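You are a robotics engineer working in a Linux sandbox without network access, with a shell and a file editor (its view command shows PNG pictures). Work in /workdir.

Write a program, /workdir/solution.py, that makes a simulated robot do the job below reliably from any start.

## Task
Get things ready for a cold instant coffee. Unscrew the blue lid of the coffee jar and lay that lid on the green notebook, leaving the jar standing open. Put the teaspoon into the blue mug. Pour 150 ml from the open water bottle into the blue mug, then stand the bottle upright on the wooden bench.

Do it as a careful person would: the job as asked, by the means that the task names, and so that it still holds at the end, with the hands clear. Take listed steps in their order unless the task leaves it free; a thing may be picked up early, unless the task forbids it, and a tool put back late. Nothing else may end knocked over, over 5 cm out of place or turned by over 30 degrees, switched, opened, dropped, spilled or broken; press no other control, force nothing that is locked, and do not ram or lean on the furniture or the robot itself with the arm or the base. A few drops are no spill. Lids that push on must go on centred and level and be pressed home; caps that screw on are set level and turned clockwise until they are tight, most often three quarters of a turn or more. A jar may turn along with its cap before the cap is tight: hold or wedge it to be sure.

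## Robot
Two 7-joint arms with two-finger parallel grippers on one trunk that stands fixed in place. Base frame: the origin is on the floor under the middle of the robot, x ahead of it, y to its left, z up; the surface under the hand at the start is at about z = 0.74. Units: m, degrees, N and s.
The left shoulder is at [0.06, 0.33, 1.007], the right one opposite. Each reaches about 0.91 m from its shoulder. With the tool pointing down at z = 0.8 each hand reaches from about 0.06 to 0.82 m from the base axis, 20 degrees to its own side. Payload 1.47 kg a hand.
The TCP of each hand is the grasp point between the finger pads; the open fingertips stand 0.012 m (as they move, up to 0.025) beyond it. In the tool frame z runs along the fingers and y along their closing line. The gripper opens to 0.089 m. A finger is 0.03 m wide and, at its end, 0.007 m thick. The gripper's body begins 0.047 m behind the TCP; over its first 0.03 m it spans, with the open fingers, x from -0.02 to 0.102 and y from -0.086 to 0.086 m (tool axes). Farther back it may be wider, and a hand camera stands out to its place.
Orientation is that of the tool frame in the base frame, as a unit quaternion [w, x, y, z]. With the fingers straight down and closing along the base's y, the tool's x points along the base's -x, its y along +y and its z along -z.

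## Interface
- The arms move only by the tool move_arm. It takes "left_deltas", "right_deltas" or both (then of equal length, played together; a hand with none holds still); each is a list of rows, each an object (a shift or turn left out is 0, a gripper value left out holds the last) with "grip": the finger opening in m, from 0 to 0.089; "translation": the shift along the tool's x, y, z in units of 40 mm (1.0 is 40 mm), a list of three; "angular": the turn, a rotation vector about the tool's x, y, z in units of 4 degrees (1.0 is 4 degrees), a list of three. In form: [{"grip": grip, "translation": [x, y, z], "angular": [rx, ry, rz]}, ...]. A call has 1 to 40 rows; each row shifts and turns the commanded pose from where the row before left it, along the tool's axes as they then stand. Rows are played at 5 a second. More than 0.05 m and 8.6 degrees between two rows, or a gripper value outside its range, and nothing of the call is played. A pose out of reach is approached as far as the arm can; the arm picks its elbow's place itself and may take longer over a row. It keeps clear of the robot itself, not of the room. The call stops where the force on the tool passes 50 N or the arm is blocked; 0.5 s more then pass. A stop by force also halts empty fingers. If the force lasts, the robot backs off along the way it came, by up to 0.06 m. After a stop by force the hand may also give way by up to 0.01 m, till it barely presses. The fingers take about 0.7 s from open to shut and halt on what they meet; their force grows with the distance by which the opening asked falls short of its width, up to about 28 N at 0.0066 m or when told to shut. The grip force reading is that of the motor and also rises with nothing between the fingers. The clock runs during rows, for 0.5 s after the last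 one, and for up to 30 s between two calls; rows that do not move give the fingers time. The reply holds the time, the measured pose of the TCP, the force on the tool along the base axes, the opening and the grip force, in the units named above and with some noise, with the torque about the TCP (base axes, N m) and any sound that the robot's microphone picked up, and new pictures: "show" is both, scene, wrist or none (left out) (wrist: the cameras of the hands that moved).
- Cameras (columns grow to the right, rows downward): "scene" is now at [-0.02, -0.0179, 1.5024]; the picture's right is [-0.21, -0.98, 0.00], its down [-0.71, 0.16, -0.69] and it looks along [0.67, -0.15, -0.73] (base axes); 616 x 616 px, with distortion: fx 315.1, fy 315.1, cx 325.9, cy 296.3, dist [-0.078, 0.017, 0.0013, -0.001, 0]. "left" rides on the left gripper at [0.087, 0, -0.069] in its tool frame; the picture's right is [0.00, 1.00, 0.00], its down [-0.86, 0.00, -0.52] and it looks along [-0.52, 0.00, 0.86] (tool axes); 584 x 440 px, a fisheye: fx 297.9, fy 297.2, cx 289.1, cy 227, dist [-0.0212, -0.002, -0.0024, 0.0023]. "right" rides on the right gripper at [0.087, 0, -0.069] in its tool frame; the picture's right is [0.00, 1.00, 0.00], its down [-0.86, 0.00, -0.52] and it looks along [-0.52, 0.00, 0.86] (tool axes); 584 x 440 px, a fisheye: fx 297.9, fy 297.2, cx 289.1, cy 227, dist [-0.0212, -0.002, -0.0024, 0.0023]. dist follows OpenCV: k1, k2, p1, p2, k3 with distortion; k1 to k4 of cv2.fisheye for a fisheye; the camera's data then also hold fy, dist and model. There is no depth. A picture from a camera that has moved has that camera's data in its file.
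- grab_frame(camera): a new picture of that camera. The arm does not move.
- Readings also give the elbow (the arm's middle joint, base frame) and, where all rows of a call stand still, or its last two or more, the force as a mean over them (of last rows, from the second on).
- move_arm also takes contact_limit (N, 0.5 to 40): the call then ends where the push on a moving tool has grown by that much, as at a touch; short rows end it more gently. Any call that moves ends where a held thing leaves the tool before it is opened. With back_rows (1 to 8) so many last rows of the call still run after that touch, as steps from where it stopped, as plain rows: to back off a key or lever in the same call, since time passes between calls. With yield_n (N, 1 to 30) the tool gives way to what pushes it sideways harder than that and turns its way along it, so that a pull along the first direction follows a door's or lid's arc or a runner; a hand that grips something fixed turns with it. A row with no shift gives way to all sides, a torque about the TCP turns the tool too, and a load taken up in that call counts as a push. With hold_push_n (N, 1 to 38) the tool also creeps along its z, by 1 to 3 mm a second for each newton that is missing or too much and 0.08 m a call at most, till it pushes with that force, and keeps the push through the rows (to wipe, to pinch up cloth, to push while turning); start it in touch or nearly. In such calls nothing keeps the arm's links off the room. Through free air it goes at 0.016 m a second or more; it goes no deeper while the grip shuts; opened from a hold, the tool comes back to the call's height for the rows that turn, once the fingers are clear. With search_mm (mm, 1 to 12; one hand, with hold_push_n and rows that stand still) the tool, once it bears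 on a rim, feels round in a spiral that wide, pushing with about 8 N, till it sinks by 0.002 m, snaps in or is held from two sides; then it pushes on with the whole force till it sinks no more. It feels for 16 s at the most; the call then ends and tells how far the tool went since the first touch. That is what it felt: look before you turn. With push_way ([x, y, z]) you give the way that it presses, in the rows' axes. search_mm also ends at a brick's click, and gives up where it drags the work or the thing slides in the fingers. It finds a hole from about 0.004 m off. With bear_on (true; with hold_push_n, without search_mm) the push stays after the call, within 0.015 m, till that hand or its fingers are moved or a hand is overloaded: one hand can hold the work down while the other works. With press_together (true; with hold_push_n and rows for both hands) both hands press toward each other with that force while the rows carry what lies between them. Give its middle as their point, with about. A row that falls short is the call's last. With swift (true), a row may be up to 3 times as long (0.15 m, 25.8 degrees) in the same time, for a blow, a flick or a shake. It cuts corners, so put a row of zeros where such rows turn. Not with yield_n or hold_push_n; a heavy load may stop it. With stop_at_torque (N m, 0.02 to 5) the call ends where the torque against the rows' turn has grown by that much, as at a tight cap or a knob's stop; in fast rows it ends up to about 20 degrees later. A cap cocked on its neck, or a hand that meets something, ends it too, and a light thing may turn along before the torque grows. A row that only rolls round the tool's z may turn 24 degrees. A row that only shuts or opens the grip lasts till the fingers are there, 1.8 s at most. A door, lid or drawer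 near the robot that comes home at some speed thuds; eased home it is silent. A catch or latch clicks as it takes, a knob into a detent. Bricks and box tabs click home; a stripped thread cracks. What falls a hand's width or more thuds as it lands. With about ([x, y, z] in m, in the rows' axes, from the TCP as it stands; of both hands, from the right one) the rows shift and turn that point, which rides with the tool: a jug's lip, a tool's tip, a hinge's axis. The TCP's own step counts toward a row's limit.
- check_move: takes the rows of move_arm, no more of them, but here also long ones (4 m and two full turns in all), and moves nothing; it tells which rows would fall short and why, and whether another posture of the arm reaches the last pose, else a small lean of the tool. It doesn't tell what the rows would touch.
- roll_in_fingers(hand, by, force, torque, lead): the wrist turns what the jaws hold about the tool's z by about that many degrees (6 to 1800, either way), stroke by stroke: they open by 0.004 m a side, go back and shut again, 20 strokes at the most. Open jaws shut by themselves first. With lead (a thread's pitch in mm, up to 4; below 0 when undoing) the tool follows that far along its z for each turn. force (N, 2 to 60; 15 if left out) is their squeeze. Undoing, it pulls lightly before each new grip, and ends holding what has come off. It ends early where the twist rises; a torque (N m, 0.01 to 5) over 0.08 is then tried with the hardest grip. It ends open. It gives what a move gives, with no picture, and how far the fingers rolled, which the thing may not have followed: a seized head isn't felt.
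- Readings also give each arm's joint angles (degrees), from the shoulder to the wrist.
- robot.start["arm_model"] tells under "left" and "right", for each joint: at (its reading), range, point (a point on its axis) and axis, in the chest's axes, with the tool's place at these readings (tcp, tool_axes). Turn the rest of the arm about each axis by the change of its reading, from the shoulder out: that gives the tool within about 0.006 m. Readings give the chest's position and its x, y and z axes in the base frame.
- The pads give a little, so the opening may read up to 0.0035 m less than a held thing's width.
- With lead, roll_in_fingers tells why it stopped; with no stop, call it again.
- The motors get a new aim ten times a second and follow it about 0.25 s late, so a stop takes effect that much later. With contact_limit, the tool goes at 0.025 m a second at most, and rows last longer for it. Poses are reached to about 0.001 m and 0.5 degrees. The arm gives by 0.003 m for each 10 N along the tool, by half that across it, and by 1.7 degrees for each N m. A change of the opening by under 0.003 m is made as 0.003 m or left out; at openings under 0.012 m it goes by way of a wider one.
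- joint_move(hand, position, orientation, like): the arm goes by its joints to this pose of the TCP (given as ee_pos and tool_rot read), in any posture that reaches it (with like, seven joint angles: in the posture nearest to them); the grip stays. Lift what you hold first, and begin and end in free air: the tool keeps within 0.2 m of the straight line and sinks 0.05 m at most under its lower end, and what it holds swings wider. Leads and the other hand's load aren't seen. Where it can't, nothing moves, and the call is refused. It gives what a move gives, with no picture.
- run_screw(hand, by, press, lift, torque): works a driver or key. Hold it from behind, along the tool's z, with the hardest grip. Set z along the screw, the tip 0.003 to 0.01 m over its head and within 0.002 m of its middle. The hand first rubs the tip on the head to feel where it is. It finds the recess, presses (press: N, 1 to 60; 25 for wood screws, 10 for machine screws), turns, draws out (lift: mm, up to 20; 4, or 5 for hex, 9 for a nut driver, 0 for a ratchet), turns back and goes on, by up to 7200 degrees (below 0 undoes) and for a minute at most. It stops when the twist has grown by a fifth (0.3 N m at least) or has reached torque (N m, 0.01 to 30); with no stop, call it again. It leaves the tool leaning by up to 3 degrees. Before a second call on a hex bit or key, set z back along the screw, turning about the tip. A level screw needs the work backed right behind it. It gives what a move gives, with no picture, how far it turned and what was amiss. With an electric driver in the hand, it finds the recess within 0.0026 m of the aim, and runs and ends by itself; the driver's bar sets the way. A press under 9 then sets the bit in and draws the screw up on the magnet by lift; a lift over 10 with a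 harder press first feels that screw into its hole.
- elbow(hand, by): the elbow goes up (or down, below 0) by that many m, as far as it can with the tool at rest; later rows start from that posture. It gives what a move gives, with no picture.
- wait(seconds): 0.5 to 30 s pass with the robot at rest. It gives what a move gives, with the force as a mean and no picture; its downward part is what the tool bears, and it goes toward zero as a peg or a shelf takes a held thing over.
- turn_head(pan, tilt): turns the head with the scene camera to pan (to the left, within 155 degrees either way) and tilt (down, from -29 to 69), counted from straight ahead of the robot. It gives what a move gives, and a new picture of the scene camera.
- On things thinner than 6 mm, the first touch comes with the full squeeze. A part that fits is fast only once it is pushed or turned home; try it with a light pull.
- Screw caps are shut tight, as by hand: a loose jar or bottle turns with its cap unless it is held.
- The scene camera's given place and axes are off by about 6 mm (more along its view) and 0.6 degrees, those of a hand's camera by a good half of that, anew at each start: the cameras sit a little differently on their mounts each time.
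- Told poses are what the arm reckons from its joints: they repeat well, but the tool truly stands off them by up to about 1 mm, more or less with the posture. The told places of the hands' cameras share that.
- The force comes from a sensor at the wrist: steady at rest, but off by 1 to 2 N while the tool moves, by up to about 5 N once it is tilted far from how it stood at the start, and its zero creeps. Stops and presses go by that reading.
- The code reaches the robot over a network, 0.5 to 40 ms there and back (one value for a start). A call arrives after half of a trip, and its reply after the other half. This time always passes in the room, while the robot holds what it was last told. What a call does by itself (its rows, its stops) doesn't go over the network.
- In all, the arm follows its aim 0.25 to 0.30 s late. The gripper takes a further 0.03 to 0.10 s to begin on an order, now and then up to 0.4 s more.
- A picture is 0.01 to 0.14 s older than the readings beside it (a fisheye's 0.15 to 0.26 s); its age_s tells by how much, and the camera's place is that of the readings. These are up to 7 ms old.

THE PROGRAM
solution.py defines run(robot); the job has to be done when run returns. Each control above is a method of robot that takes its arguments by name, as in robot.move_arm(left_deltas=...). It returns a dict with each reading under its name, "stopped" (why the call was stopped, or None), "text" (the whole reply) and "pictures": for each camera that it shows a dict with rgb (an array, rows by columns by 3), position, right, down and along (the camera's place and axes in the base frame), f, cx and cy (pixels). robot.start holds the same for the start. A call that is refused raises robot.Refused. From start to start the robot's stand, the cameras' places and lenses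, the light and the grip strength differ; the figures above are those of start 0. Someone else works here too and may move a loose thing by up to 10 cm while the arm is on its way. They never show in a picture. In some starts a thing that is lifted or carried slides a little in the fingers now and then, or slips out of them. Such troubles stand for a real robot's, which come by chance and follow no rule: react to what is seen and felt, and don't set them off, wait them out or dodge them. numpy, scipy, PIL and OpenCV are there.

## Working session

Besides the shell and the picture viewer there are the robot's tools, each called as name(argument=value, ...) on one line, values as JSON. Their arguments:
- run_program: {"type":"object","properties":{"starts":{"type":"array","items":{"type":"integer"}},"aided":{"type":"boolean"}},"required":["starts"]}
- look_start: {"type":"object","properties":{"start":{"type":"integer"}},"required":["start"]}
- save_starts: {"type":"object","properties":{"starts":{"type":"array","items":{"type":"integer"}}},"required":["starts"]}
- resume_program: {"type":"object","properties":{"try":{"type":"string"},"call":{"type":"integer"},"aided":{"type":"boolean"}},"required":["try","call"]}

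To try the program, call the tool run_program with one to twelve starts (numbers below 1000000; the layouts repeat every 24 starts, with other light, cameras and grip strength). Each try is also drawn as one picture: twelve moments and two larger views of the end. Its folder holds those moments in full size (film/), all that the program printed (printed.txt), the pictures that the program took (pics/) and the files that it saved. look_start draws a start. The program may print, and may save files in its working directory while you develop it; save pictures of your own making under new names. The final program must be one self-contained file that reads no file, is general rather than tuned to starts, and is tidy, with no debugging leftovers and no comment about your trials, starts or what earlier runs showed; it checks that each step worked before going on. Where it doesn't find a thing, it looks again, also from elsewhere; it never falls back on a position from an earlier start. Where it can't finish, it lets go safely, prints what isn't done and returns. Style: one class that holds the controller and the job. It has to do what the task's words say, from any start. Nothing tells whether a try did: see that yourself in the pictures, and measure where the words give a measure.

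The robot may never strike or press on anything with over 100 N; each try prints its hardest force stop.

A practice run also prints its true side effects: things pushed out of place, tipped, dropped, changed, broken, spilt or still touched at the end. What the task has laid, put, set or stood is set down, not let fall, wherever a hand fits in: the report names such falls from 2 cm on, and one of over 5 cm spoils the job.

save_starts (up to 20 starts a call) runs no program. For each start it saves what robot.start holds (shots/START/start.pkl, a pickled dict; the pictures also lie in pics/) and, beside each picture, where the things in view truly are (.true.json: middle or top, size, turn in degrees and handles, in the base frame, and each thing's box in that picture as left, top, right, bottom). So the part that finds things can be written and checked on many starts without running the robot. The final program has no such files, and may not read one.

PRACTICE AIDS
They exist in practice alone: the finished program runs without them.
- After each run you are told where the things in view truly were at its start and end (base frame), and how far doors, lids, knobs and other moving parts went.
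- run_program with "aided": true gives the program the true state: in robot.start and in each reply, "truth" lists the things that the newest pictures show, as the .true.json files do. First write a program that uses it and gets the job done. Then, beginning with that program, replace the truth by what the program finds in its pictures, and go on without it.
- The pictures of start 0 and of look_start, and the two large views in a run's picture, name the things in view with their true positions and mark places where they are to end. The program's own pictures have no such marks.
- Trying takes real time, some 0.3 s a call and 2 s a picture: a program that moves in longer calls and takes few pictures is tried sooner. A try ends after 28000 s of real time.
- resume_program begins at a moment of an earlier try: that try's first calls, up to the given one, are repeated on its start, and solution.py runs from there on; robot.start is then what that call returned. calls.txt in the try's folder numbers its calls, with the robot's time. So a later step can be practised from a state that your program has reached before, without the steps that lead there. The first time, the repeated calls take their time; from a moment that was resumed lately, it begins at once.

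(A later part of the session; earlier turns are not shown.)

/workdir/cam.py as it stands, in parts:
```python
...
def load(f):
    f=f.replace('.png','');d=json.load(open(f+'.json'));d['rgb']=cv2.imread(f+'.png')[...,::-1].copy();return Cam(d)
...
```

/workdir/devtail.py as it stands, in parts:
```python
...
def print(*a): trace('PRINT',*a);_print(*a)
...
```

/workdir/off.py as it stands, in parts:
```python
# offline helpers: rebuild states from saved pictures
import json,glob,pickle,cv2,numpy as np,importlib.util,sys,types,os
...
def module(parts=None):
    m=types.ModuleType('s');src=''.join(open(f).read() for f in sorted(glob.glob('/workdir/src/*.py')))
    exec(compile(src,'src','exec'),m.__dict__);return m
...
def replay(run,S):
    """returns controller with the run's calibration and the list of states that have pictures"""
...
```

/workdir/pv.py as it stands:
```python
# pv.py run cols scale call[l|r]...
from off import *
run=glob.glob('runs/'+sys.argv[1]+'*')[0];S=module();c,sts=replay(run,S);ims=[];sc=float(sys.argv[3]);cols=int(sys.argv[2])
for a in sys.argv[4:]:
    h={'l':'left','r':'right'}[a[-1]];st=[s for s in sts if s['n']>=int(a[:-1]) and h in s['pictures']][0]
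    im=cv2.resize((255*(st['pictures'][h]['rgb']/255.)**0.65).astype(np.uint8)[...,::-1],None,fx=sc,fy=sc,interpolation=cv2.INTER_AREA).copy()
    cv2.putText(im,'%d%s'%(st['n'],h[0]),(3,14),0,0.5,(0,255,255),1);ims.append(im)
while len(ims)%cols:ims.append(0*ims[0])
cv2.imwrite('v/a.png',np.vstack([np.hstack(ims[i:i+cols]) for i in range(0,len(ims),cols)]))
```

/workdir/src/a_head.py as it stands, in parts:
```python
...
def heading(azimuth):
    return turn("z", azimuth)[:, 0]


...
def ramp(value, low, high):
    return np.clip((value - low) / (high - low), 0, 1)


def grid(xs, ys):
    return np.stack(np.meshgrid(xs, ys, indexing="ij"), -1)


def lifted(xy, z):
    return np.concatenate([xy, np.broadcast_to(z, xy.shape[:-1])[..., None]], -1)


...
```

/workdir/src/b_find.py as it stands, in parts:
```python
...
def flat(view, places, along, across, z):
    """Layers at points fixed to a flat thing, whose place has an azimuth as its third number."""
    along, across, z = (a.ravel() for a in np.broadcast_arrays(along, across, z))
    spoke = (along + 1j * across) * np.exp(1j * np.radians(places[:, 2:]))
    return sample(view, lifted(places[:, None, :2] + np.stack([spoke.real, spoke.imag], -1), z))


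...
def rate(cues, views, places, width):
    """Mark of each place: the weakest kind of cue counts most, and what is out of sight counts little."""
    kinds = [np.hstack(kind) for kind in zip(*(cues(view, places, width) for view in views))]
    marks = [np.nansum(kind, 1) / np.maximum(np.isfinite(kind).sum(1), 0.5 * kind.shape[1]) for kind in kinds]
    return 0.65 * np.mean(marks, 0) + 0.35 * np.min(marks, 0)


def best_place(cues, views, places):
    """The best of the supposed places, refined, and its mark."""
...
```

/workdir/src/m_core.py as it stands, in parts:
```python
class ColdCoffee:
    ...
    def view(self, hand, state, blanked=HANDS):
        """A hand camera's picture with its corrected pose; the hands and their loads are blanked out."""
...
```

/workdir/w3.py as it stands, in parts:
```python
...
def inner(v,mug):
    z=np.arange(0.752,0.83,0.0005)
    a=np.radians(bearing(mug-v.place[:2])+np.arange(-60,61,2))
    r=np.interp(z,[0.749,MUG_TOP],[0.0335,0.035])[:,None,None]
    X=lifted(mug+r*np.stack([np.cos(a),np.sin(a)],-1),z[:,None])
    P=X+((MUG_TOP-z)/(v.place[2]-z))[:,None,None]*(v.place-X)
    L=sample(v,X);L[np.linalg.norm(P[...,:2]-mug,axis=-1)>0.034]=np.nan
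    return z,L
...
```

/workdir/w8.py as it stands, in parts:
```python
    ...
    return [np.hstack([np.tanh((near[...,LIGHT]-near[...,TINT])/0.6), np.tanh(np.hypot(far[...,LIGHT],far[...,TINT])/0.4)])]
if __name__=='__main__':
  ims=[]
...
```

View /workdir/v/a.png

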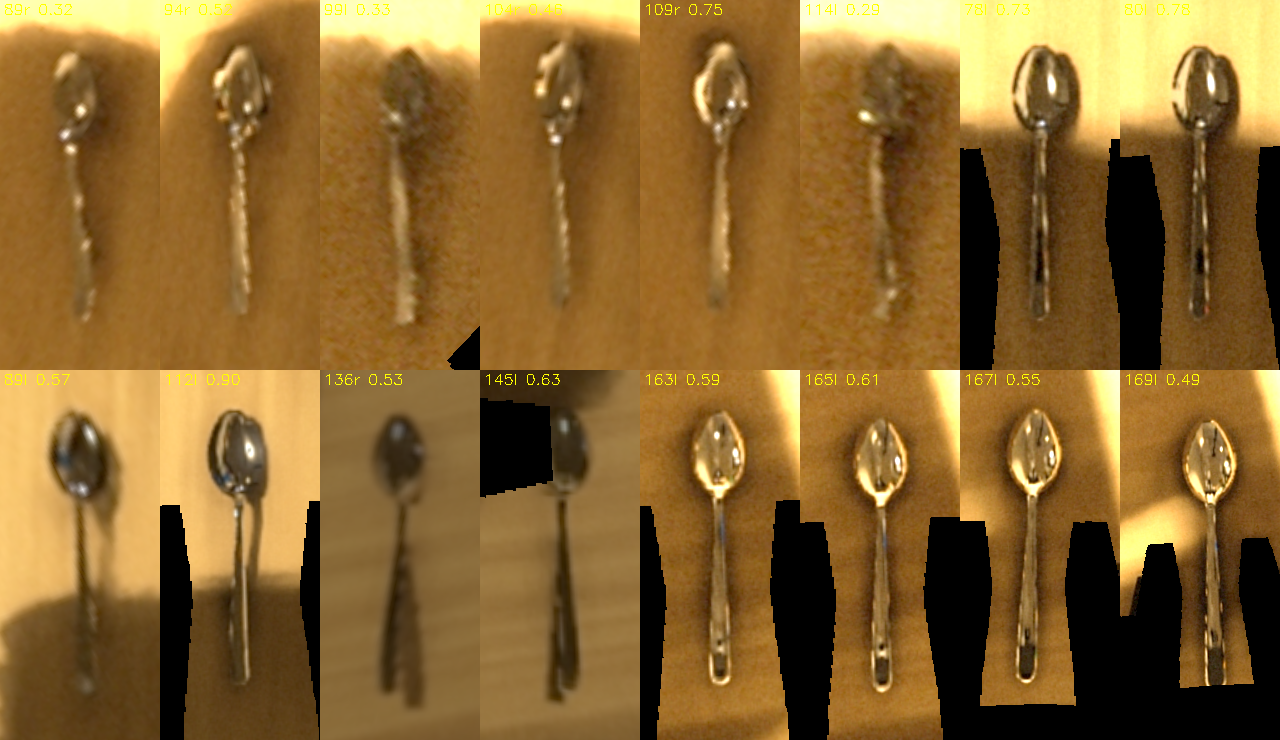

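```bash
cd /workdir; nproc; ls runs | tr '\n' ' '; grep -c "spoon is not\|spoon has slipped" runs/0{1[5-9],2}*/trace.txt 2>/dev/null | grep -v ":0"; for r in 024_start15 019_start4; do echo $r; grep "spoon" runs/$r/trace.txt | cut -c1-110 | awk '$1>=80' | awk '$3=="spoon" && $5!="0.700"' | tail -22; done
```

```text
2
004_start24 005_start2 006_start2 007_start2 008_start2 009_start2 010_start0 010_start1 010_start13 010_start2 010_start4 010_start9 011_start0 012_start0 013_start2 014_start2 015_start2 016_start0 016_start1 016_start5 017_start0 018_start0 018_start1 018_start5 019_start0 019_start1 019_start2 019_start3 019_start4 019_start7 020_start0 021_start1 022_start3 023_start4 024_start10 024_start11 024_start12 024_start14 024_start15 024_start16 024_start17 024_start18 024_start6 024_start8 runs/019_start4/trace.txt:3
runs/024_start10/trace.txt:2
runs/024_start15/trace.txt:4
runs/024_start17/trace.txt:6
024_start15
109 locate spoon 6 0.250 [  0.3381   0.327  -90.184 ] 0.481 [ 9. 59.]
109 locate spoon 3 0.250 [  0.3374   0.3268 -89.5864] 0.544 [ 9. 58.]
109 locate spoon 3 0.250 [  0.3388   0.3284 -90.7463] 0.456 [10. 60.]
142 locate spoon 4 0.150 [  0.337    0.3262 -88.0507] 0.506 [ 8. 58.]
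142 locate spoon 2 0.150 [  0.3369   0.3251 -89.3164] 0.504 [ 8. 57.]
142 locate spoon 2 0.150 [  0.3386   0.3282 -89.7701] 0.550 [10. 60.]
157 locate spoon 6 0.250 [  0.3377   0.3275 -89.7809] 0.511 [ 9. 59.]
157 locate spoon 3 0.250 [  0.3364   0.3267 -88.1529] 0.549 [ 8. 58.]
157 locate spoon 3 0.250 [  0.3387   0.3293 -90.3861] 0.503 [10. 61.]
190 locate spoon 4 0.150 [  0.3371   0.3292 -88.0901] 0.497 [ 8. 61.]
190 locate spoon 2 0.150 [  0.3368   0.3255 -90.2962] 0.547 [ 8. 57.]
190 locate spoon 2 0.150 [  0.338    0.3293 -89.0476] 0.548 [ 9. 61.]
205 locate spoon 6 0.250 [  0.3379   0.3273 -90.1924] 0.471 [ 9. 59.]
205 locate spoon 3 0.250 [  0.3372   0.3266 -90.6541] 0.523 [ 8. 58.]
205 locate spoon 3 0.250 [  0.3387   0.3282 -90.6422] 0.462 [10. 60.]
238 locate spoon 4 0.150 [  0.338    0.3283 -90.7454] 0.483 [ 9. 60.]
238 locate spoon 2 0.150 [  0.3373   0.3267 -90.6908] 0.568 [ 9. 58.]
256 locate spoon 1 0.045 [  0.3364   0.3258 -89.0143] 0.692 [-1. -1.]
258 locate spoon 1 0.045 [  0.3364   0.3273 -89.2789] 0.672 [-1.  1.]
260 locate spoon 1 0.045 [  0.3411   0.3234 -91.8788] 0.745 [ 4. -3.]
262 locate spoon 1 0.045 [  0.3312   0.3282 -85.2933] 0.649 [-6.  1.]
265 take spoon 0.007
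019_start4
80 locate spoon 1 0.045 [  0.3305   0.2684 -89.9018] 0.674 [-5. -2.]
82 locate spoon 1 0.045 [  0.3305   0.2703 -90.3542] 0.728 [-5. -0.]
84 locate spoon 1 0.045 [  0.3835   0.1785 107.434 ] 0.445 [ 48. -92.]
84 stays spoon NO
96 locate spoon 4 0.150 [  0.3832   0.2163 -85.8122] 0.500 [ 48. -54.]
111 locate spoon 6 0.250 [  0.3835   0.2176 -86.8696] 0.481 [ 48. -53.]
144 locate spoon 4 0.150 [  0.3833   0.2188 -85.5234] 0.519 [ 48. -52.]
159 locate spoon 6 0.250 [  0.3837   0.2185 -86.7816] 0.472 [ 48. -52.]
192 locate spoon 4 0.150 [  0.3832   0.2193 -85.7548] 0.527 [ 48. -51.]
210 locate spoon 1 0.045 [  0.3834   0.2181 -85.7468] 0.694 [ 0. -1.]
212 locate spoon 1 0.045 [  0.3835   0.2171 -85.3667] 0.760 [ 0. -2.]
214 locate spoon 1 0.045 [  0.3804   0.2206 -82.5983] 0.762 [-3.  1.]
216 locate spoon 1 0.045 [  0.3774   0.2191 -81.1061] 0.506 [-6. -0.]
219 take spoon 0.007
```

```bash
cd /workdir; cat > k3.py <<'P'
from off import *
import multiprocessing as mp
np.set_printoptions(precision=2)
S=module()
def sets():
    out=[]
    for run in sorted(glob.glob('runs/019*')+glob.glob('runs/024*')):
        out.append((run,'survey',None,None))
    for run,pl,groups in (('024_start17',[0.292,0.307,-99],[(89,94),(99,109),(114,132),(135,142)]),('024_start15',[0.3372,0.327,-90],[(84,94),(99,109),(114,132),(135,142)]),
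        ('019_start4',[0.3834,0.218,-86],[(86,96),(99,111),(136,144)]),('024_start10',[0.2557,0.2198,-91.6],[(84,94)]),('024_start10',[0.3823,0.2662,-169.5],[(132,145)])):
        out+=[('runs/'+run,'find',pl,g) for g in groups]
    return out
def build(item):
    run,kind,pl,g=item;c,sts=replay(run,S)
    if kind=='survey':
        views=[c.view('left',s) for s in sts[:4]];pl=[s for s in c.log if 'spoon' in s.get('mem',{}).get('places',{})][0]['mem']['places']['spoon']
    else: views=[c.view(h,s) for s in sts if g[0]<=s['n']<=g[1] for h in s['pictures']]
    for v in views:v.rgb=None
    return views,np.array(pl,float)
def variant(k):
    def cues(view,places,width):
        def probe(along, across, z): return S.flat(view, places, S.SPOON_BOWL + along, across, z)
        T,G,L,E=range(4)
        def outline(inner, outer, beside): return np.tanh(np.abs(inner - outer)[..., L] / 0.25) + 0.5 * inner[..., E] - 1.5 * beside[..., E]
        angles = np.radians(np.arange(-150, 151, 20))
        bowl = [probe((0.022 + grown) * np.cos(angles), (0.0148 + grown) * np.sin(angles), 0.751) for grown in (-width, width, 0.016)]
        along = np.linspace(-0.036, -0.114, 10);z = np.interp(along, [-0.118, -0.022], [0.743, 0.754]);half = np.interp(along, [-0.118, -0.022], [0.0045, 0.003])
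        handle = [probe(along, np.array([[-1], [1]]) * (half + grown), z) for grown in (-width, width, 0.016)]
        inside=probe(0.017 * np.cos(angles), 0.011 * np.sin(angles), 0.75)
        greyer = np.tanh((handle[0] - handle[2])[..., T] / 0.15)
        steel = S.ramp(inside[..., T], -1.2, -0.9);b=outline(*bowl)/1.5;h=outline(*handle) / 1.5 + 0.35 * greyer
        if k==1: steel=np.tanh((inside-bowl[2])[...,T]/0.2)
        if k==2: steel=np.tanh((inside-bowl[2])[...,T]/0.2);b=b+0.35*np.tanh((bowl[0]-bowl[2])[...,T]/0.15)
        if k==3: steel=np.tanh((inside-bowl[2])[...,T]/0.15)-S.ramp(bowl[2][...,T],-1.1,-0.8);b=b+0.35*np.tanh((bowl[0]-bowl[2])[...,T]/0.15)
        if k==4: return [b+0.35*np.tanh((bowl[0]-bowl[2])[...,T]/0.15)-0.5*S.ramp(bowl[2][...,T],-1.1,-0.8),h-0.5*S.ramp(handle[2][...,T],-1.1,-0.8)]
        return [b,steel,h]
    return cues
KS=[int(a) for a in sys.argv[1:]]
def job(item):
    views,pl=build(item);res=[]
    for k in KS:
        cues=variant(k);p,m=S.best_place(cues,views,pl[None])
        xy=S.grid(np.arange(0.21,0.78,0.005),np.arange(-0.48,0.5,0.005)).reshape(-1,2);bowl=pl[:2]+0.066*S.heading(pl[2])[:2]
        mk=S.rate(lambda *a:cues(*a)[:-1],views,S.lifted(xy-[0.066,0],0.0),0.003)
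        near=np.linalg.norm(xy-bowl,axis=1)<0.012;rank=(mk>mk[near].max()).sum()
        far=np.linalg.norm(xy-bowl,axis=1)>0.03;spots=xy[far][np.argsort(-mk[far])[:200]]
        q,f=S.best_place(cues,views,np.vstack([S.lifted(spots-0.066*S.heading(a)[:2],a) for a in range(-180,180,4)]))
        res.append('%.2f/%.2f r%-3d e%2.0f,%2.0f'%(m,f,rank,1000*np.linalg.norm((p-pl)[:2]),abs(p[2]-pl[2])))
    return '%-12s %-6s %d  '%(item[0][5:],item[1],len(views))+' | '.join(res)
if __name__=='__main__':
    with mp.Pool(2) as P:
        for r in P.imap(job,sets()):print(r,flush=True)
P
time python3 k3.py 0 1 2 3 4 2>/dev/null
```

```text
019_start0   survey 4  0.68/0.53 r4   e 1, 1 | 0.55/0.55 r16  e 0, 0 | 0.56/0.56 r81  e 5, 2 | 0.57/0.55 r34  e 5, 2 | 0.72/0.64 r0   e 3, 2
019_start1   survey 4  0.60/0.41 r0   e 0, 0 | 0.51/0.45 r4   e 1, 0 | 0.48/0.54 r53  e 1, 0 | 0.46/0.54 r25  e 1, 0 | 0.56/0.62 r0   e 2, 1
019_start2   survey 4  0.64/0.44 r11  e 1, 1 | 0.51/0.43 r27  e 5, 1 | 0.54/0.50 r102 e 4, 3 | 0.54/0.55 r64  e 4, 3 | 0.69/0.63 r0   e 2, 4
019_start3   survey 4  0.63/0.50 r20  e 0, 0 | 0.53/0.43 r74  e 2, 1 | 0.59/0.47 r247 e 4, 1 | 0.61/0.54 r163 e 4, 1 | 0.71/0.66 r0   e 3, 3
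019_start4   survey 4  0.62/0.41 r5   e 0, 0 | 0.47/0.43 r25  e 1, 1 | 0.45/0.42 r116 e 5, 2 | 0.41/0.51 r58  e 5, 1 | 0.62/0.57 r0   e 1, 4
019_start7   survey 4  0.55/0.42 r38  e 2, 0 | 0.40/0.48 r80  e 5, 2 | 0.40/0.55 r214 e 5, 2 | 0.36/0.56 r188 e 5, 3 | 0.56/0.64 r0   e 2, 3
024_start10  survey 4  0.60/0.39 r1   e 0, 0 | 0.50/0.49 r14  e 1, 1 | 0.47/0.47 r97  e 1, 1 | 0.46/0.56 r53  e 1, 1 | 0.59/0.60 r0   e 2, 3
024_start11  survey 4  0.58/0.44 r14  e 0, 0 | 0.43/0.40 r85  e 6, 2 | 0.45/0.43 r301 e 6, 2 | 0.45/0.44 r157 e 6, 2 | 0.67/0.58 r0   e 5, 3
024_start12  survey 4  0.55/0.51 r30  e 0, 0 | 0.49/0.47 r167 e 6, 2 | 0.51/0.52 r436 e 6, 2 | 0.53/0.50 r198 e 6, 2 | 0.69/0.60 r0   e 5, 4
024_start14  survey 4  0.64/0.43 r0   e 0, 0 | 0.53/0.38 r2   e 0, 1 | 0.51/0.43 r25  e 0, 1 | 0.51/0.37 r11  e 0, 1 | 0.62/0.55 r0   e 2, 0
024_start15  survey 4  0.57/0.46 r23  e 1, 1 | 0.41/0.45 r44  e 4, 3 | 0.43/0.49 r108 e 4, 3 | 0.43/0.51 r83  e 7, 3 | 0.59/0.59 r0   e 3, 4
024_start16  survey 4  0.70/0.48 r2   e 0, 0 | 0.61/0.42 r7   e 0, 0 | 0.59/0.49 r35  e 0, 0 | 0.59/0.47 r10  e 0, 0 | 0.77/0.64 r0   e 4, 3
024_start17  survey 4  0.55/0.41 r0   e 0, 0 | 0.43/0.42 r37  e 1, 1 | 0.40/0.45 r184 e 4, 3 | 0.36/0.51 r162 e 4, 3 | 0.53/0.58 r0   e 1, 2
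024_start18  survey 4  0.62/0.43 r0   e 1, 1 | 0.46/0.40 r6   e 1, 1 | 0.48/0.47 r61  e 3, 4 | 0.48/0.44 r26  e 3, 4 | 0.67/0.55 r0   e 4, 3
024_start6   survey 4  0.64/0.53 r14  e 0, 0 | 0.52/0.49 r67  e 3, 1 | 0.55/0.53 r203 e 4, 1 | 0.56/0.53 r86  e 4, 1 | 0.74/0.59 r0   e 4, 4
024_start8   survey 4  0.64/0.47 r2   e 0, 0 | 0.51/0.45 r5   e 1, 0 | 0.52/0.50 r104 e 5, 2 | 0.52/0.54 r56  e 5, 2 | 0.71/0.61 r0   e 3, 4
024_start17  find   4  0.39/0.41 r1497 e 1, 0 | 0.47/0.36 r39  e 1, 0 | 0.57/0.44 r51  e 1, 0 | 0.57/0.44 r10  e 1, 0 | 0.55/0.46 r47  e 1, 0
024_start17  find   6  0.42/0.30 r870 e 1, 1 | 0.46/0.32 r52  e 4, 1 | 0.54/0.40 r191 e 4, 1 | 0.54/0.40 r63  e 4, 1 | 0.54/0.43 r58  e 4, 1
024_start17  find   6  0.39/0.36 r1075 e 1, 0 | 0.45/0.33 r37  e 2, 0 | 0.54/0.43 r70  e 3, 0 | 0.54/0.43 r11  e 3, 0 | 0.51/0.47 r32  e 2, 1
024_start17  find   4  0.36/0.42 r1782 e 3, 0 | 0.43/0.36 r28  e 3, 1 | 0.54/0.46 r28  e 4, 1 | 0.55/0.46 r4   e 4, 1 | 0.53/0.50 r23  e 3, 1
024_start15  find   4  0.48/0.39 r355 e 0, 1 | 0.58/0.40 r2   e 0, 1 | 0.69/0.42 r4   e 1, 0 | 0.70/0.43 r0   e 1, 0 | 0.67/0.49 r8   e 1, 1
024_start15  find   6  0.49/0.36 r335 e 1, 0 | 0.55/0.32 r2   e 1, 0 | 0.70/0.36 r3   e 1, 0 | 0.71/0.39 r0   e 1, 0 | 0.67/0.43 r7   e 1, 0
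024_start15  find   6  0.47/0.36 r158 e 3, 0 | 0.56/0.33 r0   e 3, 0 | 0.69/0.36 r2   e 3, 1 | 0.69/0.40 r0   e 3, 1 | 0.66/0.50 r5   e 3, 1
024_start15  find   4  0.51/0.37 r430 e 1, 2 | 0.59/0.42 r3   e 1, 2 | 0.73/0.35 r0   e 1, 1 | 0.74/0.44 r0   e 1, 1 | 0.72/0.48 r8   e 1, 2
019_start4   find   4  0.50/0.38 r26  e 2, 0 | 0.48/0.33 r5   e 3, 1 | 0.49/0.48 r40  e 4, 1 | 0.51/0.48 r2   e 3, 1 | 0.56/0.47 r0   e 1, 2
019_start4   find   6  0.48/0.35 r28  e 1, 1 | 0.43/0.33 r9   e 3, 0 | 0.44/0.39 r67  e 2, 0 | 0.44/0.39 r12  e 3, 0 | 0.51/0.45 r0   e 0, 1
019_start4   find   4  0.52/0.37 r21  e 1, 1 | 0.50/0.36 r3   e 4, 1 | 0.51/0.42 r24  e 4, 1 | 0.53/0.43 r1   e 4, 1 | 0.59/0.44 r0   e 1, 1
024_start10  find   4  0.56/0.39 r0   e 2, 1 | 0.50/0.41 r0   e 1, 1 | 0.50/0.46 r9   e 2, 0 | 0.49/0.46 r1   e 2, 0 | 0.54/0.52 r0   e 1, 1
024_start10  find   4  0.48/0.34 r0   e 2, 4 | 0.49/0.41 r0   e 3, 2 | 0.54/0.39 r0   e 3, 2 | 0.56/0.40 r0   e 3, 2 | 0.57/0.49 r0   e 3, 1
real	3m20.933s
user	6m23.489s
sys	0m6.900s
```

```bash
cd /workdir; cat > k4.py <<'P'
import sys;sys.argv=['x']
from k3 import *
ims=[]
for item in sets()[:16]:
    views,pl=build(item);cues=variant(0)
    xy=S.grid(np.arange(0.21,0.78,0.005),np.arange(-0.48,0.5,0.005)).reshape(-1,2);bowl=pl[:2]+0.066*S.heading(pl[2])[:2]
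    mk=S.rate(lambda *a:cues(*a)[:-1],views,S.lifted(xy-[0.066,0],0.0),0.003)
    far=np.linalg.norm(xy-bowl,axis=1)>0.03;spots=xy[far][np.argsort(-mk[far])[:200]]
    q,f=S.best_place(cues,views,np.vstack([S.lifted(spots-0.066*S.heading(a)[:2],a) for a in range(-180,180,4)]))
    print(item[0][5:],q,'%.2f'%f,np.array([np.nanmean(np.hstack(k)) for k in zip(*(cues(v,q[None],0.002) for v in views))]),[np.isfinite(np.hstack(k)).mean().round(2) for k in zip(*(cues(v,q[None],0.002) for v in views))],'true',np.array([np.nanmean(np.hstack(k)) for k in zip(*(cues(v,pl[None],0.002) for v in views))]),[round(float(S.rate(cues,[v],pl[None],0.002)[0]),2) for v in views])
P
python3 k4.py 2>/dev/null | sed 's/np.float64//g'
```

```text
019_start0 [  0.62   0.36 -87.47] 0.53 [0.39 0.99 0.45] [(0.75), (0.75), (0.64)] true [0.72 0.66 0.7 ] [0.71, 0.69, 0.59, 0.56]
019_start1 [  0.56  -0.13 157.1 ] 0.41 [0.23 0.9  0.36] [(1.0), (1.0), (1.0)] true [0.77 0.67 0.52] [0.46, 0.6, 0.63, 0.68]
019_start2 [  0.69   0.27 -92.06] 0.44 [0.3  0.94 0.33] [(0.91), (1.0), (0.76)] true [0.79 0.59 0.62] [0.68, 0.61, 0.56, 0.6]
019_start3 [ 0.63  0.3  86.94] 0.50 [0.45 0.99 0.33] [(0.67), (0.75), (0.75)] true [0.72 0.58 0.7 ] [0.56, 0.73, 0.6, 0.63]
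019_start4 [ 0.63  0.26 89.69] 0.41 [0.29 0.94 0.24] [(0.75), (0.75), (0.75)] true [0.78 0.58 0.58] [0.55, 0.58, 0.65, 0.61]
019_start7 [  0.62   0.31 -81.13] 0.42 [0.35 0.96 0.24] [(0.75), (0.75), (0.75)] true [0.84 0.5  0.5 ] [0.62, 0.47, 0.56, 0.61]
024_start10 [ 0.63  0.25 90.88] 0.39 [0.27 0.95 0.22] [(0.75), (0.75), (0.75)] true [0.77 0.6  0.53] [0.61, 0.48, 0.6, 0.64]
024_start11 [  0.62   0.41 -87.36] 0.44 [0.27 0.98 0.31] [(0.75), (0.75), (0.75)] true [0.74 0.49 0.66] [0.47, 0.61, 0.63, 0.57]
024_start12 [  0.62   0.35 -87.34] 0.51 [0.36 0.99 0.41] [(0.75), (0.75), (0.75)] true [0.68 0.46 0.66] [0.39, 0.6, 0.61, 0.58]
024_start14 [  0.69   0.27 -88.65] 0.43 [0.33 0.85 0.3 ] [(0.91), (1.0), (0.78)] true [0.74 0.63 0.61] [0.68, 0.54, 0.55, 0.69]
024_start15 [  0.62   0.45 -86.29] 0.46 [0.33 0.96 0.32] [(0.75), (0.75), (0.71)] true [0.76 0.53 0.52] [0.41, 0.58, 0.63, 0.61]
024_start16 [ 0.63  0.35 86.82] 0.48 [0.44 0.98 0.31] [(0.73), (0.75), (0.75)] true [0.71 0.69 0.7 ] [0.72, 0.6, 0.64, 0.7]
024_start17 [  0.62   0.31 -81.07] 0.41 [0.3  0.98 0.23] [(0.75), (0.75), (0.75)] true [0.76 0.6  0.46] [0.57, 0.43, 0.52, 0.7]
024_start18 [  0.62   0.4  -91.4 ] 0.43 [0.33 0.99 0.26] [(0.69), (0.75), (0.5)] true [0.77 0.59 0.56] [0.66, 0.55, 0.52, 0.58]
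024_start6 [  0.62   0.35 -86.85] 0.53 [0.38 1.   0.45] [(0.75), (0.75), (0.65)] true [0.73 0.59 0.7 ] [0.53, 0.7, 0.68, 0.66]
024_start8 [  0.62   0.41 -90.91] 0.47 [0.35 1.   0.31] [(0.75), (0.75), (0.75)] true [0.75 0.58 0.68] [0.51, 0.61, 0.75, 0.63]
```

```bash
cd /workdir; cat > k5.py <<'P'
import sys;sys.argv=['x']
from k3 import *
def feats(view,places,width):
    def probe(along, across, z): return S.flat(view, places, S.SPOON_BOWL + along, across, z)
    T,G,L,E=range(4)
    angles = np.radians(np.arange(-150, 151, 20))
    bowl = [probe((0.022 + grown) * np.cos(angles), (0.0148 + grown) * np.sin(angles), 0.751) for grown in (-width, width, 0.016)]
    along = np.linspace(-0.036, -0.114, 10);z = np.interp(along, [-0.118, -0.022], [0.743, 0.754]);half = np.interp(along, [-0.118, -0.022], [0.0045, 0.003])
    handle = [probe(along, np.array([[-1], [1]]) * (half + grown), z) for grown in (-width, width, 0.016)]
    inside=probe(0.017 * np.cos(angles), 0.011 * np.sin(angles), 0.75)
    out=[]
    for i,o,b in (bowl,handle):
        out+=[np.tanh(np.abs(i-o)[...,L]/0.25),i[...,E],b[...,E],np.tanh((i-b)[...,T]/0.15),S.ramp(b[...,T],-1.1,-0.8),S.ramp(o[...,T],-1.1,-0.8),S.ramp(i[...,T],-1.2,-0.9)]
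    return out+[S.ramp(inside[...,T],-1.2,-0.9),np.tanh((inside-bowl[2])[...,T]/0.15),inside[...,E]]
NAMES=[p+n for p in 'bh' for n in ('dL','iE','bE','relT','bNW','oNW','iNW')]+['inAbs','inRel','inE']
def F(views,places):
    ks=[np.hstack(k) for k in zip(*(feats(v,places,0.002) for v in views))]
    return np.stack([np.nanmean(k,1) for k in ks],1),np.stack([np.isfinite(ks[i]).mean(1) for i in(0,7)],1)
def job(item):
    views,pl=build(item);pos=[];neg=[]
    pl=S.best_place(variant(0),views,pl[None])[0]
    xy=S.grid(np.arange(0.21,0.78,0.005),np.arange(-0.48,0.5,0.005)).reshape(-1,2);bowl=pl[:2]+0.066*S.heading(pl[2])[:2]
    far=np.linalg.norm(xy-bowl,axis=1)>0.03
    pos.append(F(views,pl[None])[0][0])
    for k in (0,3,4):
        cues=variant(k)
        mk=S.rate(lambda *a:cues(*a)[:-1],views,S.lifted(xy-[0.066,0],0.0),0.003)
        spots=xy[far][np.argsort(-mk[far])[:250]];P=np.vstack([S.lifted(spots-0.066*S.heading(a)[:2],a) for a in range(-180,180,4)])
        mk=S.rate(cues,views,P,0.003)
        for _ in range(6):
            i=mk.argmax();q,f=S.best_place(cues,views,P[i][None]);neg.append((q,*[x[0] for x in F(views,q[None])]))
            d=np.linalg.norm(P[:,:2]-P[i,:2],axis=1);mk[(d<0.03)]=-1
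    return item,pos,neg
if __name__=='__main__':
    with mp.Pool(2) as P: pickle.dump(P.map(job,sets(),1),open('k5.pkl','wb'))
P
time python3 k5.py 2>/dev/null; cat > k6.py <<'P'
from k5 import *
from scipy.optimize import minimize
D=pickle.load(open('k5.pkl','rb'))
Pp=np.array([d[1][0] for d in D]);N=np.array([n[1] for d in D for n in d[2]]);NP=np.array([n[0] for d in D for n in d[2]]);ok=np.isfinite(N).all(1);N=N[ok];NP=NP[ok]
for i,n in enumerate(NAMES):print('%-6s pos survey %.2f±%.2f  find %.2f±%.2f neg %.2f±%.2f'%(n,Pp[:16,i].mean(),Pp[:16,i].std(),Pp[16:,i].mean(),Pp[16:,i].std(),N[:,i].mean(),N[:,i].std()))
def loss(w):
    return np.mean(np.logaddexp(0,-(Pp@w[:-1]+w[-1])*10))*2+np.mean(np.logaddexp(0,(N@w[:-1]+w[-1])*10))*5+0.05*np.abs(w[:-1]).sum()+0.05*(w[:-1]**2).sum()
w=minimize(loss,np.zeros(len(NAMES)+1),method='Powell').x
print(dict(zip(NAMES,w.round(2).tolist())),w[-1]);print(np.sort(Pp@w[:-1])[:6],np.sort(N@w[:-1])[::-1][:10],NP[np.argsort(-N@w[:-1])[:5]])
P
python3 k6.py 2>/dev/null
```

```text
bdL    pos survey 0.80±0.04  find 0.72±0.07 neg 0.63±0.16
biE    pos survey 0.87±0.02  find 0.89±0.06 neg 0.80±0.18
bbE    pos survey 0.07±0.02  find 0.35±0.14 neg 0.42±0.15
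brelT  pos survey -0.33±0.13  find 0.36±0.28 neg 0.36±0.23
bbNW   pos survey 0.05±0.03  find 0.01±0.02 neg 0.13±0.18
boNW   pos survey 0.15±0.06  find 0.02±0.03 neg 0.23±0.24
biNW   pos survey 0.27±0.05  find 0.26±0.07 neg 0.41±0.30
hdL    pos survey 0.88±0.07  find 0.78±0.05 neg 0.64±0.13
hiE    pos survey 0.91±0.08  find 0.85±0.04 neg 0.80±0.12
hbE    pos survey 0.11±0.08  find 0.32±0.11 neg 0.41±0.16
hrelT  pos survey -0.47±0.22  find 0.59±0.43 neg 0.37±0.34
hbNW   pos survey 0.04±0.01  find 0.00±0.00 neg 0.11±0.18
hoNW   pos survey 0.13±0.08  find 0.01±0.01 neg 0.24±0.21
hiNW   pos survey 0.15±0.06  find 0.22±0.09 neg 0.39±0.25
inAbs  pos survey 0.58±0.07  find 0.43±0.10 neg 0.47±0.32
inRel  pos survey 0.29±0.14  find 0.60±0.21 neg 0.40±0.29
inE    pos survey 0.89±0.01  find 0.92±0.03 neg 0.80±0.20
{'bdL': -0.16, 'biE': 0.25, 'bbE': -0.89, 'brelT': -0.68, 'bbNW': 0.0, 'boNW': -0.51, 'biNW': -0.0, 'hdL': 0.23, 'hiE': -0.0, 'hbE': -0.47, 'hrelT': 0.22, 'hbNW': 0.0, 'hoNW': -0.75, 'hiNW': -0.2, 'inAbs': 0.18, 'inRel': 0.86, 'inE': 0.56} -0.5351102265790987
[0.62 0.66 0.67 0.67 0.69 0.71] [0.56 0.52 0.5  0.47 0.46 0.43 0.42 0.42 0.42 0.42] [[  0.51   0.08   6.26]
 [  0.46   0.3   80.03]
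 [  0.47   0.32  87.72]
 [  0.24   0.43  18.93]
 [  0.56   0.19 175.76]]
real	2m31.576s
user	4m47.284s
sys	0m5.120s
```

```bash
cd /workdir; cat > k7.py <<'P'
from k5 import *
import itertools
D=pickle.load(open('k5.pkl','rb'))
Pp=np.array([d[1][0] for d in D]);N=np.array([n[1] for d in D for n in d[2]]);ok=np.isfinite(N).all(1);N=N[ok]
def mark(X,be,a,r,nw,g,nw2,mn):
    f=dict(zip(NAMES,X.T))
    b=(f['bdL']+0.5*f['biE']-be*f['bbE'])/1.5;s=a*f['inAbs']+r*f['inRel']-nw*f['boNW'];h=(f['hdL']+0.5*f['hiE']-be*f['hbE'])/1.5+g*f['hrelT']-nw2*f['hoNW']
    K=np.stack([b,s,h]);return (1-mn)*K.mean(0)+mn*K.min(0)
res=[]
for w in itertools.product((1,1.5),(0.4,0.7,1),(0,0.4,0.7,1),(0,1,2),(0,0.15,0.35),(0,0.5,1),(0.35,)):
    p,n=mark(Pp,*w),mark(N,*w);res.append((np.sort(p)[:3].mean()-np.sort(n)[-5:].mean(),w,np.sort(p)[[0,1,14]],np.sort(n)[-4:]))
for r in sorted(res,key=lambda r:-r[0])[:12]:print('%.3f'%r[0],*r[1:])
print([r for r in res if r[1]==(1.5,1,0,0,0.35,0,0.35)])
P
python3 k7.py 2>/dev/null
```

```text
0.005 (1.5, 0.4, 0, 1, 0.15, 1, 0.35) [0.25 0.25 0.33] [0.24 0.24 0.24 0.25]
0.001 (1.5, 0.7, 0, 1, 0.35, 1, 0.35) [0.3  0.33 0.41] [0.31 0.33 0.33 0.34]
-0.005 (1.5, 0.7, 0, 1, 0.15, 1, 0.35) [0.29 0.3  0.41] [0.3  0.3  0.31 0.32]
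-0.006 (1.5, 0.4, 0, 1, 0.15, 0.5, 0.35) [0.25 0.25 0.33] [0.26 0.26 0.26 0.26]
-0.006 (1, 0.4, 0, 1, 0.15, 1, 0.35) [0.27 0.3  0.35] [0.29 0.29 0.3  0.31]
-0.009 (1, 0.4, 0, 1, 0, 1, 0.35) [0.27 0.28 0.35] [0.28 0.29 0.29 0.3 ]
-0.010 (1.5, 0.4, 0, 1, 0.35, 1, 0.35) [0.22 0.26 0.32] [0.25 0.26 0.26 0.27]
-0.010 (1, 0.7, 0, 1, 0.15, 1, 0.35) [0.35 0.36 0.44] [0.35 0.36 0.37 0.39]
-0.013 (1, 1, 0.4, 1, 0, 1, 0.35) [0.45 0.47 0.6 ] [0.46 0.47 0.49 0.49]
-0.013 (1, 1, 0, 1, 0.15, 1, 0.35) [0.41 0.42 0.53] [0.42 0.43 0.44 0.45]
-0.013 (1.5, 1, 0, 1, 0.35, 1, 0.35) [0.36 0.39 0.49] [0.38 0.38 0.4  0.43]
-0.015 (1, 0.4, 0, 1, 0.15, 0.5, 0.35) [0.28 0.3  0.37] [0.31 0.31 0.32 0.32]
[(np.float32(-0.13749453), (1.5, 1, 0, 0, 0.35, 0, 0.35), array([0.36, 0.39, 0.55], dtype=float32), array([0.51, 0.53, 0.53, 0.53], dtype=float32))]
```

```bash
cd /workdir; cat >> k7.py <<'P'
print()
sid=np.array([i for i,d in enumerate(D) for n in d[2]])[ok]
res=[]
for w in itertools.product((1,1.25,1.5),(0.4,0.7,1),(0,0.3,0.6,1),(0,1,2),(0,0.15,0.35),(0,0.5,1),(0.35,)):
    p,n=mark(Pp,*w),mark(N,*w);m=np.array([(p[i]-n[sid==i].max())/p.mean() for i in range(len(p))]);res.append((np.sort(m)[:4].mean(),w,np.sort(m)[:4],np.sort(p)[[0,1,14]],np.sort(n)[-4:]))
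for r in sorted(res,key=lambda r:-r[0])[:14]:print('%.3f'%r[0],*r[1:])
print([r for r in res if r[1]==(1.5,1,0,0,0.35,0,0.35)])
P
python3 k7.py 2>/dev/null | tail -16
```

```text
0.173 (1.5, 0.4, 0.3, 0, 0, 1, 0.35) [0.11 0.14 0.2  0.24] [0.29 0.32 0.44] [0.38 0.38 0.39 0.39]
0.172 (1.5, 0.4, 0.3, 0, 0.15, 1, 0.35) [0.14 0.17 0.19 0.19] [0.32 0.35 0.44] [0.38 0.38 0.39 0.39]
0.158 (1.5, 0.7, 0.3, 0, 0.15, 1, 0.35) [0.09 0.13 0.19 0.23] [0.34 0.37 0.51] [0.43 0.43 0.43 0.44]
0.146 (1.5, 0.4, 0, 0, 0.35, 1, 0.35) [0.12 0.12 0.15 0.19] [0.29 0.29 0.38] [0.32 0.33 0.33 0.33]
0.144 (1.5, 1, 0, 1, 0.35, 1, 0.35) [0.09 0.14 0.15 0.2 ] [0.36 0.39 0.49] [0.38 0.38 0.4  0.43]
0.142 (1.5, 0.4, 0.6, 0, 0, 1, 0.35) [0.07 0.11 0.19 0.2 ] [0.33 0.36 0.49] [0.42 0.42 0.43 0.43]
0.142 (1.5, 0.7, 0, 0, 0.35, 1, 0.35) [0.08 0.1  0.19 0.19] [0.33 0.35 0.47] [0.39 0.39 0.39 0.41]
0.142 (1.5, 0.7, 0.6, 0, 0.15, 1, 0.35) [0.1  0.13 0.16 0.17] [0.39 0.41 0.54] [0.46 0.47 0.47 0.47]
0.140 (1.25, 0.7, 0.3, 0, 0.15, 1, 0.35) [0.13 0.13 0.14 0.16] [0.4  0.43 0.53] [0.44 0.44 0.45 0.48]
0.139 (1.5, 0.4, 0.3, 0, 0.15, 0.5, 0.35) [0.08 0.15 0.16 0.16] [0.32 0.35 0.44] [0.39 0.39 0.4  0.4 ]
0.139 (1.25, 0.4, 0.3, 0, 0, 1, 0.35) [0.11 0.13 0.15 0.16] [0.34 0.35 0.46] [0.39 0.4  0.4  0.4 ]
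0.137 (1.5, 1, 0.6, 0, 0.15, 1, 0.35) [0.12 0.12 0.14 0.17] [0.41 0.43 0.59] [0.5  0.51 0.52 0.52]
0.136 (1.5, 0.7, 0, 1, 0.15, 1, 0.35) [0.07 0.09 0.15 0.23] [0.29 0.3  0.41] [0.3  0.3  0.31 0.32]
0.136 (1.5, 0.7, 0, 1, 0.35, 1, 0.35) [0.07 0.15 0.16 0.16] [0.3  0.33 0.41] [0.31 0.33 0.33 0.34]
[(np.float32(-0.0063331593), (1.5, 1, 0, 0, 0.35, 0, 0.35), array([-0.13, -0.04,  0.07,  0.08], dtype=float32), array([0.36, 0.39, 0.55], dtype=float32), array([0.51, 0.53, 0.53, 0.53], dtype=float32))]
```

```bash
cd /workdir; cut -c1-130 runs/024_start16/trace.txt | awk '$1>=38 && $1<=126'; python3 pv.py 024_start16 4 0.56 36r 53r 59r 64r 68r 116r 120r 125r; python3 - <<'P'
from off import *
np.set_printoptions(precision=3)
S=module()
for run in sorted(glob.glob('runs/024*')):
    log,ex=pickle.load(open(run+'/log.pkl','rb'))
    print(run[5:],[np.array(log[0][h+'_joint angles']).round().astype(int).tolist() for h in S.HANDS],[np.array(log[-1][h+'_joint angles']).round().astype(int).tolist() for h in S.HANDS])
P
```

```text
40 STOP it has come off its thread and is still held
41 take lid 0.065
51 locate notebook 1 0.045 [  0.5838  -0.1818 178.4243] 0.998 [5. 2.]
53 locate notebook 1 0.045 [   0.58     -0.1833 -178.7808] 0.873 [1. 1.]
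55 locate notebook 1 0.045 [   0.5843   -0.1835 -181.1162] 0.959 [5. 1.]
57 locate notebook 1 0.045 [   0.5824   -0.1824 -177.9329] 1.000 [3. 2.]
59 locate notebook 1 0.045 [  0.5834  -0.182  179.4253] 0.973 [4. 2.]
60 STOP stopped in row 15 (right hand): the force on the tool changed by as much as was asked; the
60 lower right True [ 0.5791 -0.1848  0.7961]
64 locate lid 1 0.045 [ 0.5623 -0.1839] 0.947 [-17.   0.]
64 stays lid NO
64 PRINT Trying again: the lid is not where it was.
83 locate lid 4 0.150 [ 0.5632 -0.1783] 0.692 [-16.   6.]
83 locate lid 4 0.150 [ 0.5619 -0.1849] 0.910 [-17.  -1.]
83 locate lid 4 0.150 [ 0.6948 -0.19  ] 0.233 [116.  -6.]
83 locate lid 4 0.150 [ 0.5619 -0.1849] 0.910 [-17.  -1.]
96 locate mug 2 0.045 [ 0.3507 -0.1484] 0.833 [1. 2.]
96 locate bottle 2 0.045 [0.5418 0.0012] 0.855 [0. 2.]
101 locate lid 1 0.045 [ 0.5624 -0.184 ] 0.959 [1. 1.]
103 locate lid 1 0.045 [ 0.5629 -0.184 ] 0.966 [1. 1.]
105 locate lid 1 0.045 [ 0.563  -0.1839] 0.970 [1. 1.]
107 locate lid 1 0.045 [ 0.563  -0.1834] 0.887 [1. 1.]
108 take lid 0.065
112 locate notebook 1 0.045 [   0.584    -0.181  -179.5224] 1.000 [5. 3.]
114 locate notebook 1 0.045 [ 0.5807 -0.1841  0.6079] 1.000 [2. 0.]
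116 locate notebook 1 0.045 [ 0.584  -0.1809 -0.4893] 0.998 [5. 3.]
118 locate notebook 1 0.045 [ 0.5831 -0.1835 -2.6164] 1.000 [4. 1.]
120 locate notebook 1 0.045 [   0.5791   -0.1811 -180.0198] 0.987 [0. 3.]
121 STOP stopped in row 25 (right hand): the force on the tool changed by as much as was asked; the
121 lower right True [ 0.5798 -0.1844  0.7806]
125 locate lid 1 0.045 [ 0.5798 -0.1836] 0.952 [1. 1.]
126 locate notebook 1 0.045 [  0.5807  -0.1833 177.8268] 0.995 [2. 1.]
024_start10 [[67, -38, -27, 122, -16, 94, -136], [52, -17, -14, 108, -4, 88, -141]] [[-46, 5, 144, 169, 66, -58, -17], [14, -31, -1, 127, -1, 84, -166]]
024_start11 [[62, -23, -22, 103, -9, 98, -140], [57, -18, -18, 101, -6, 96, -141]] [[6, -31, 5, 127, 2, 84, -170], [4, -32, 6, 127, 4, 84, -172]]
024_start12 [[49, -24, -14, 108, -6, 95, -144], [57, -25, -20, 120, -8, 84, -140]] [[-5, -32, 13, 127, 7, 85, -175], [21, -31, -6, 127, -3, 84, -164]]
024_start14 [[46, -21, -11, 106, -4, 94, -144], [52, -16, -14, 108, -4, 88, -141]] [[7, -31, 4, 127, 2, 84, -170], [9, -31, 3, 127, 2, 84, -169]]
024_start15 [[78, -45, -29, 112, -21, 108, -130], [56, -21, -18, 113, -6, 87, -140]] [[27, -32, -10, 127, -5, 84, -161], [3, -32, 8, 127, 4, 84, -172]]
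024_start16 [[84, -40, -46, 116, -28, 94, -135], [83, -28, -48, 116, -20, 83, -139]] [[7, -31, 4, 127, 2, 84, -170], [0, -32, 9, 127, 5, 85, -172]]
024_start17 [[53, -30, -28, 120, -14, 87, -151], [48, -13, -10, 96, -2, 97, -142]] [[17, -31, -3, 127, -2, 84, -166], [-5, -32, 13, 127, 7, 85, -175]]
024_start18 [[50, -27, -15, 122, -7, 84, -143], [55, -17, -16, 104, -5, 93, -141]] [[5, -31, 5, 127, 3, 84, -170], [15, -31, -2, 127, -1, 84, -166]]
024_start6 [[63, -28, -24, 118, -11, 87, -138], [57, -28, -20, 118, -9, 88, -141]] [[-4, -32, 12, 127, 6, 84, -174], [20, -31, -5, 127, -3, 84, -164]]
024_start8 [[69, -25, -27, 108, -11, 95, -137], [57, -28, -20, 118, -9, 89, -141]] [[5, -32, 5, 127, 3, 84, -170], [14, -31, -1, 127, 0, 84, -167]]
```

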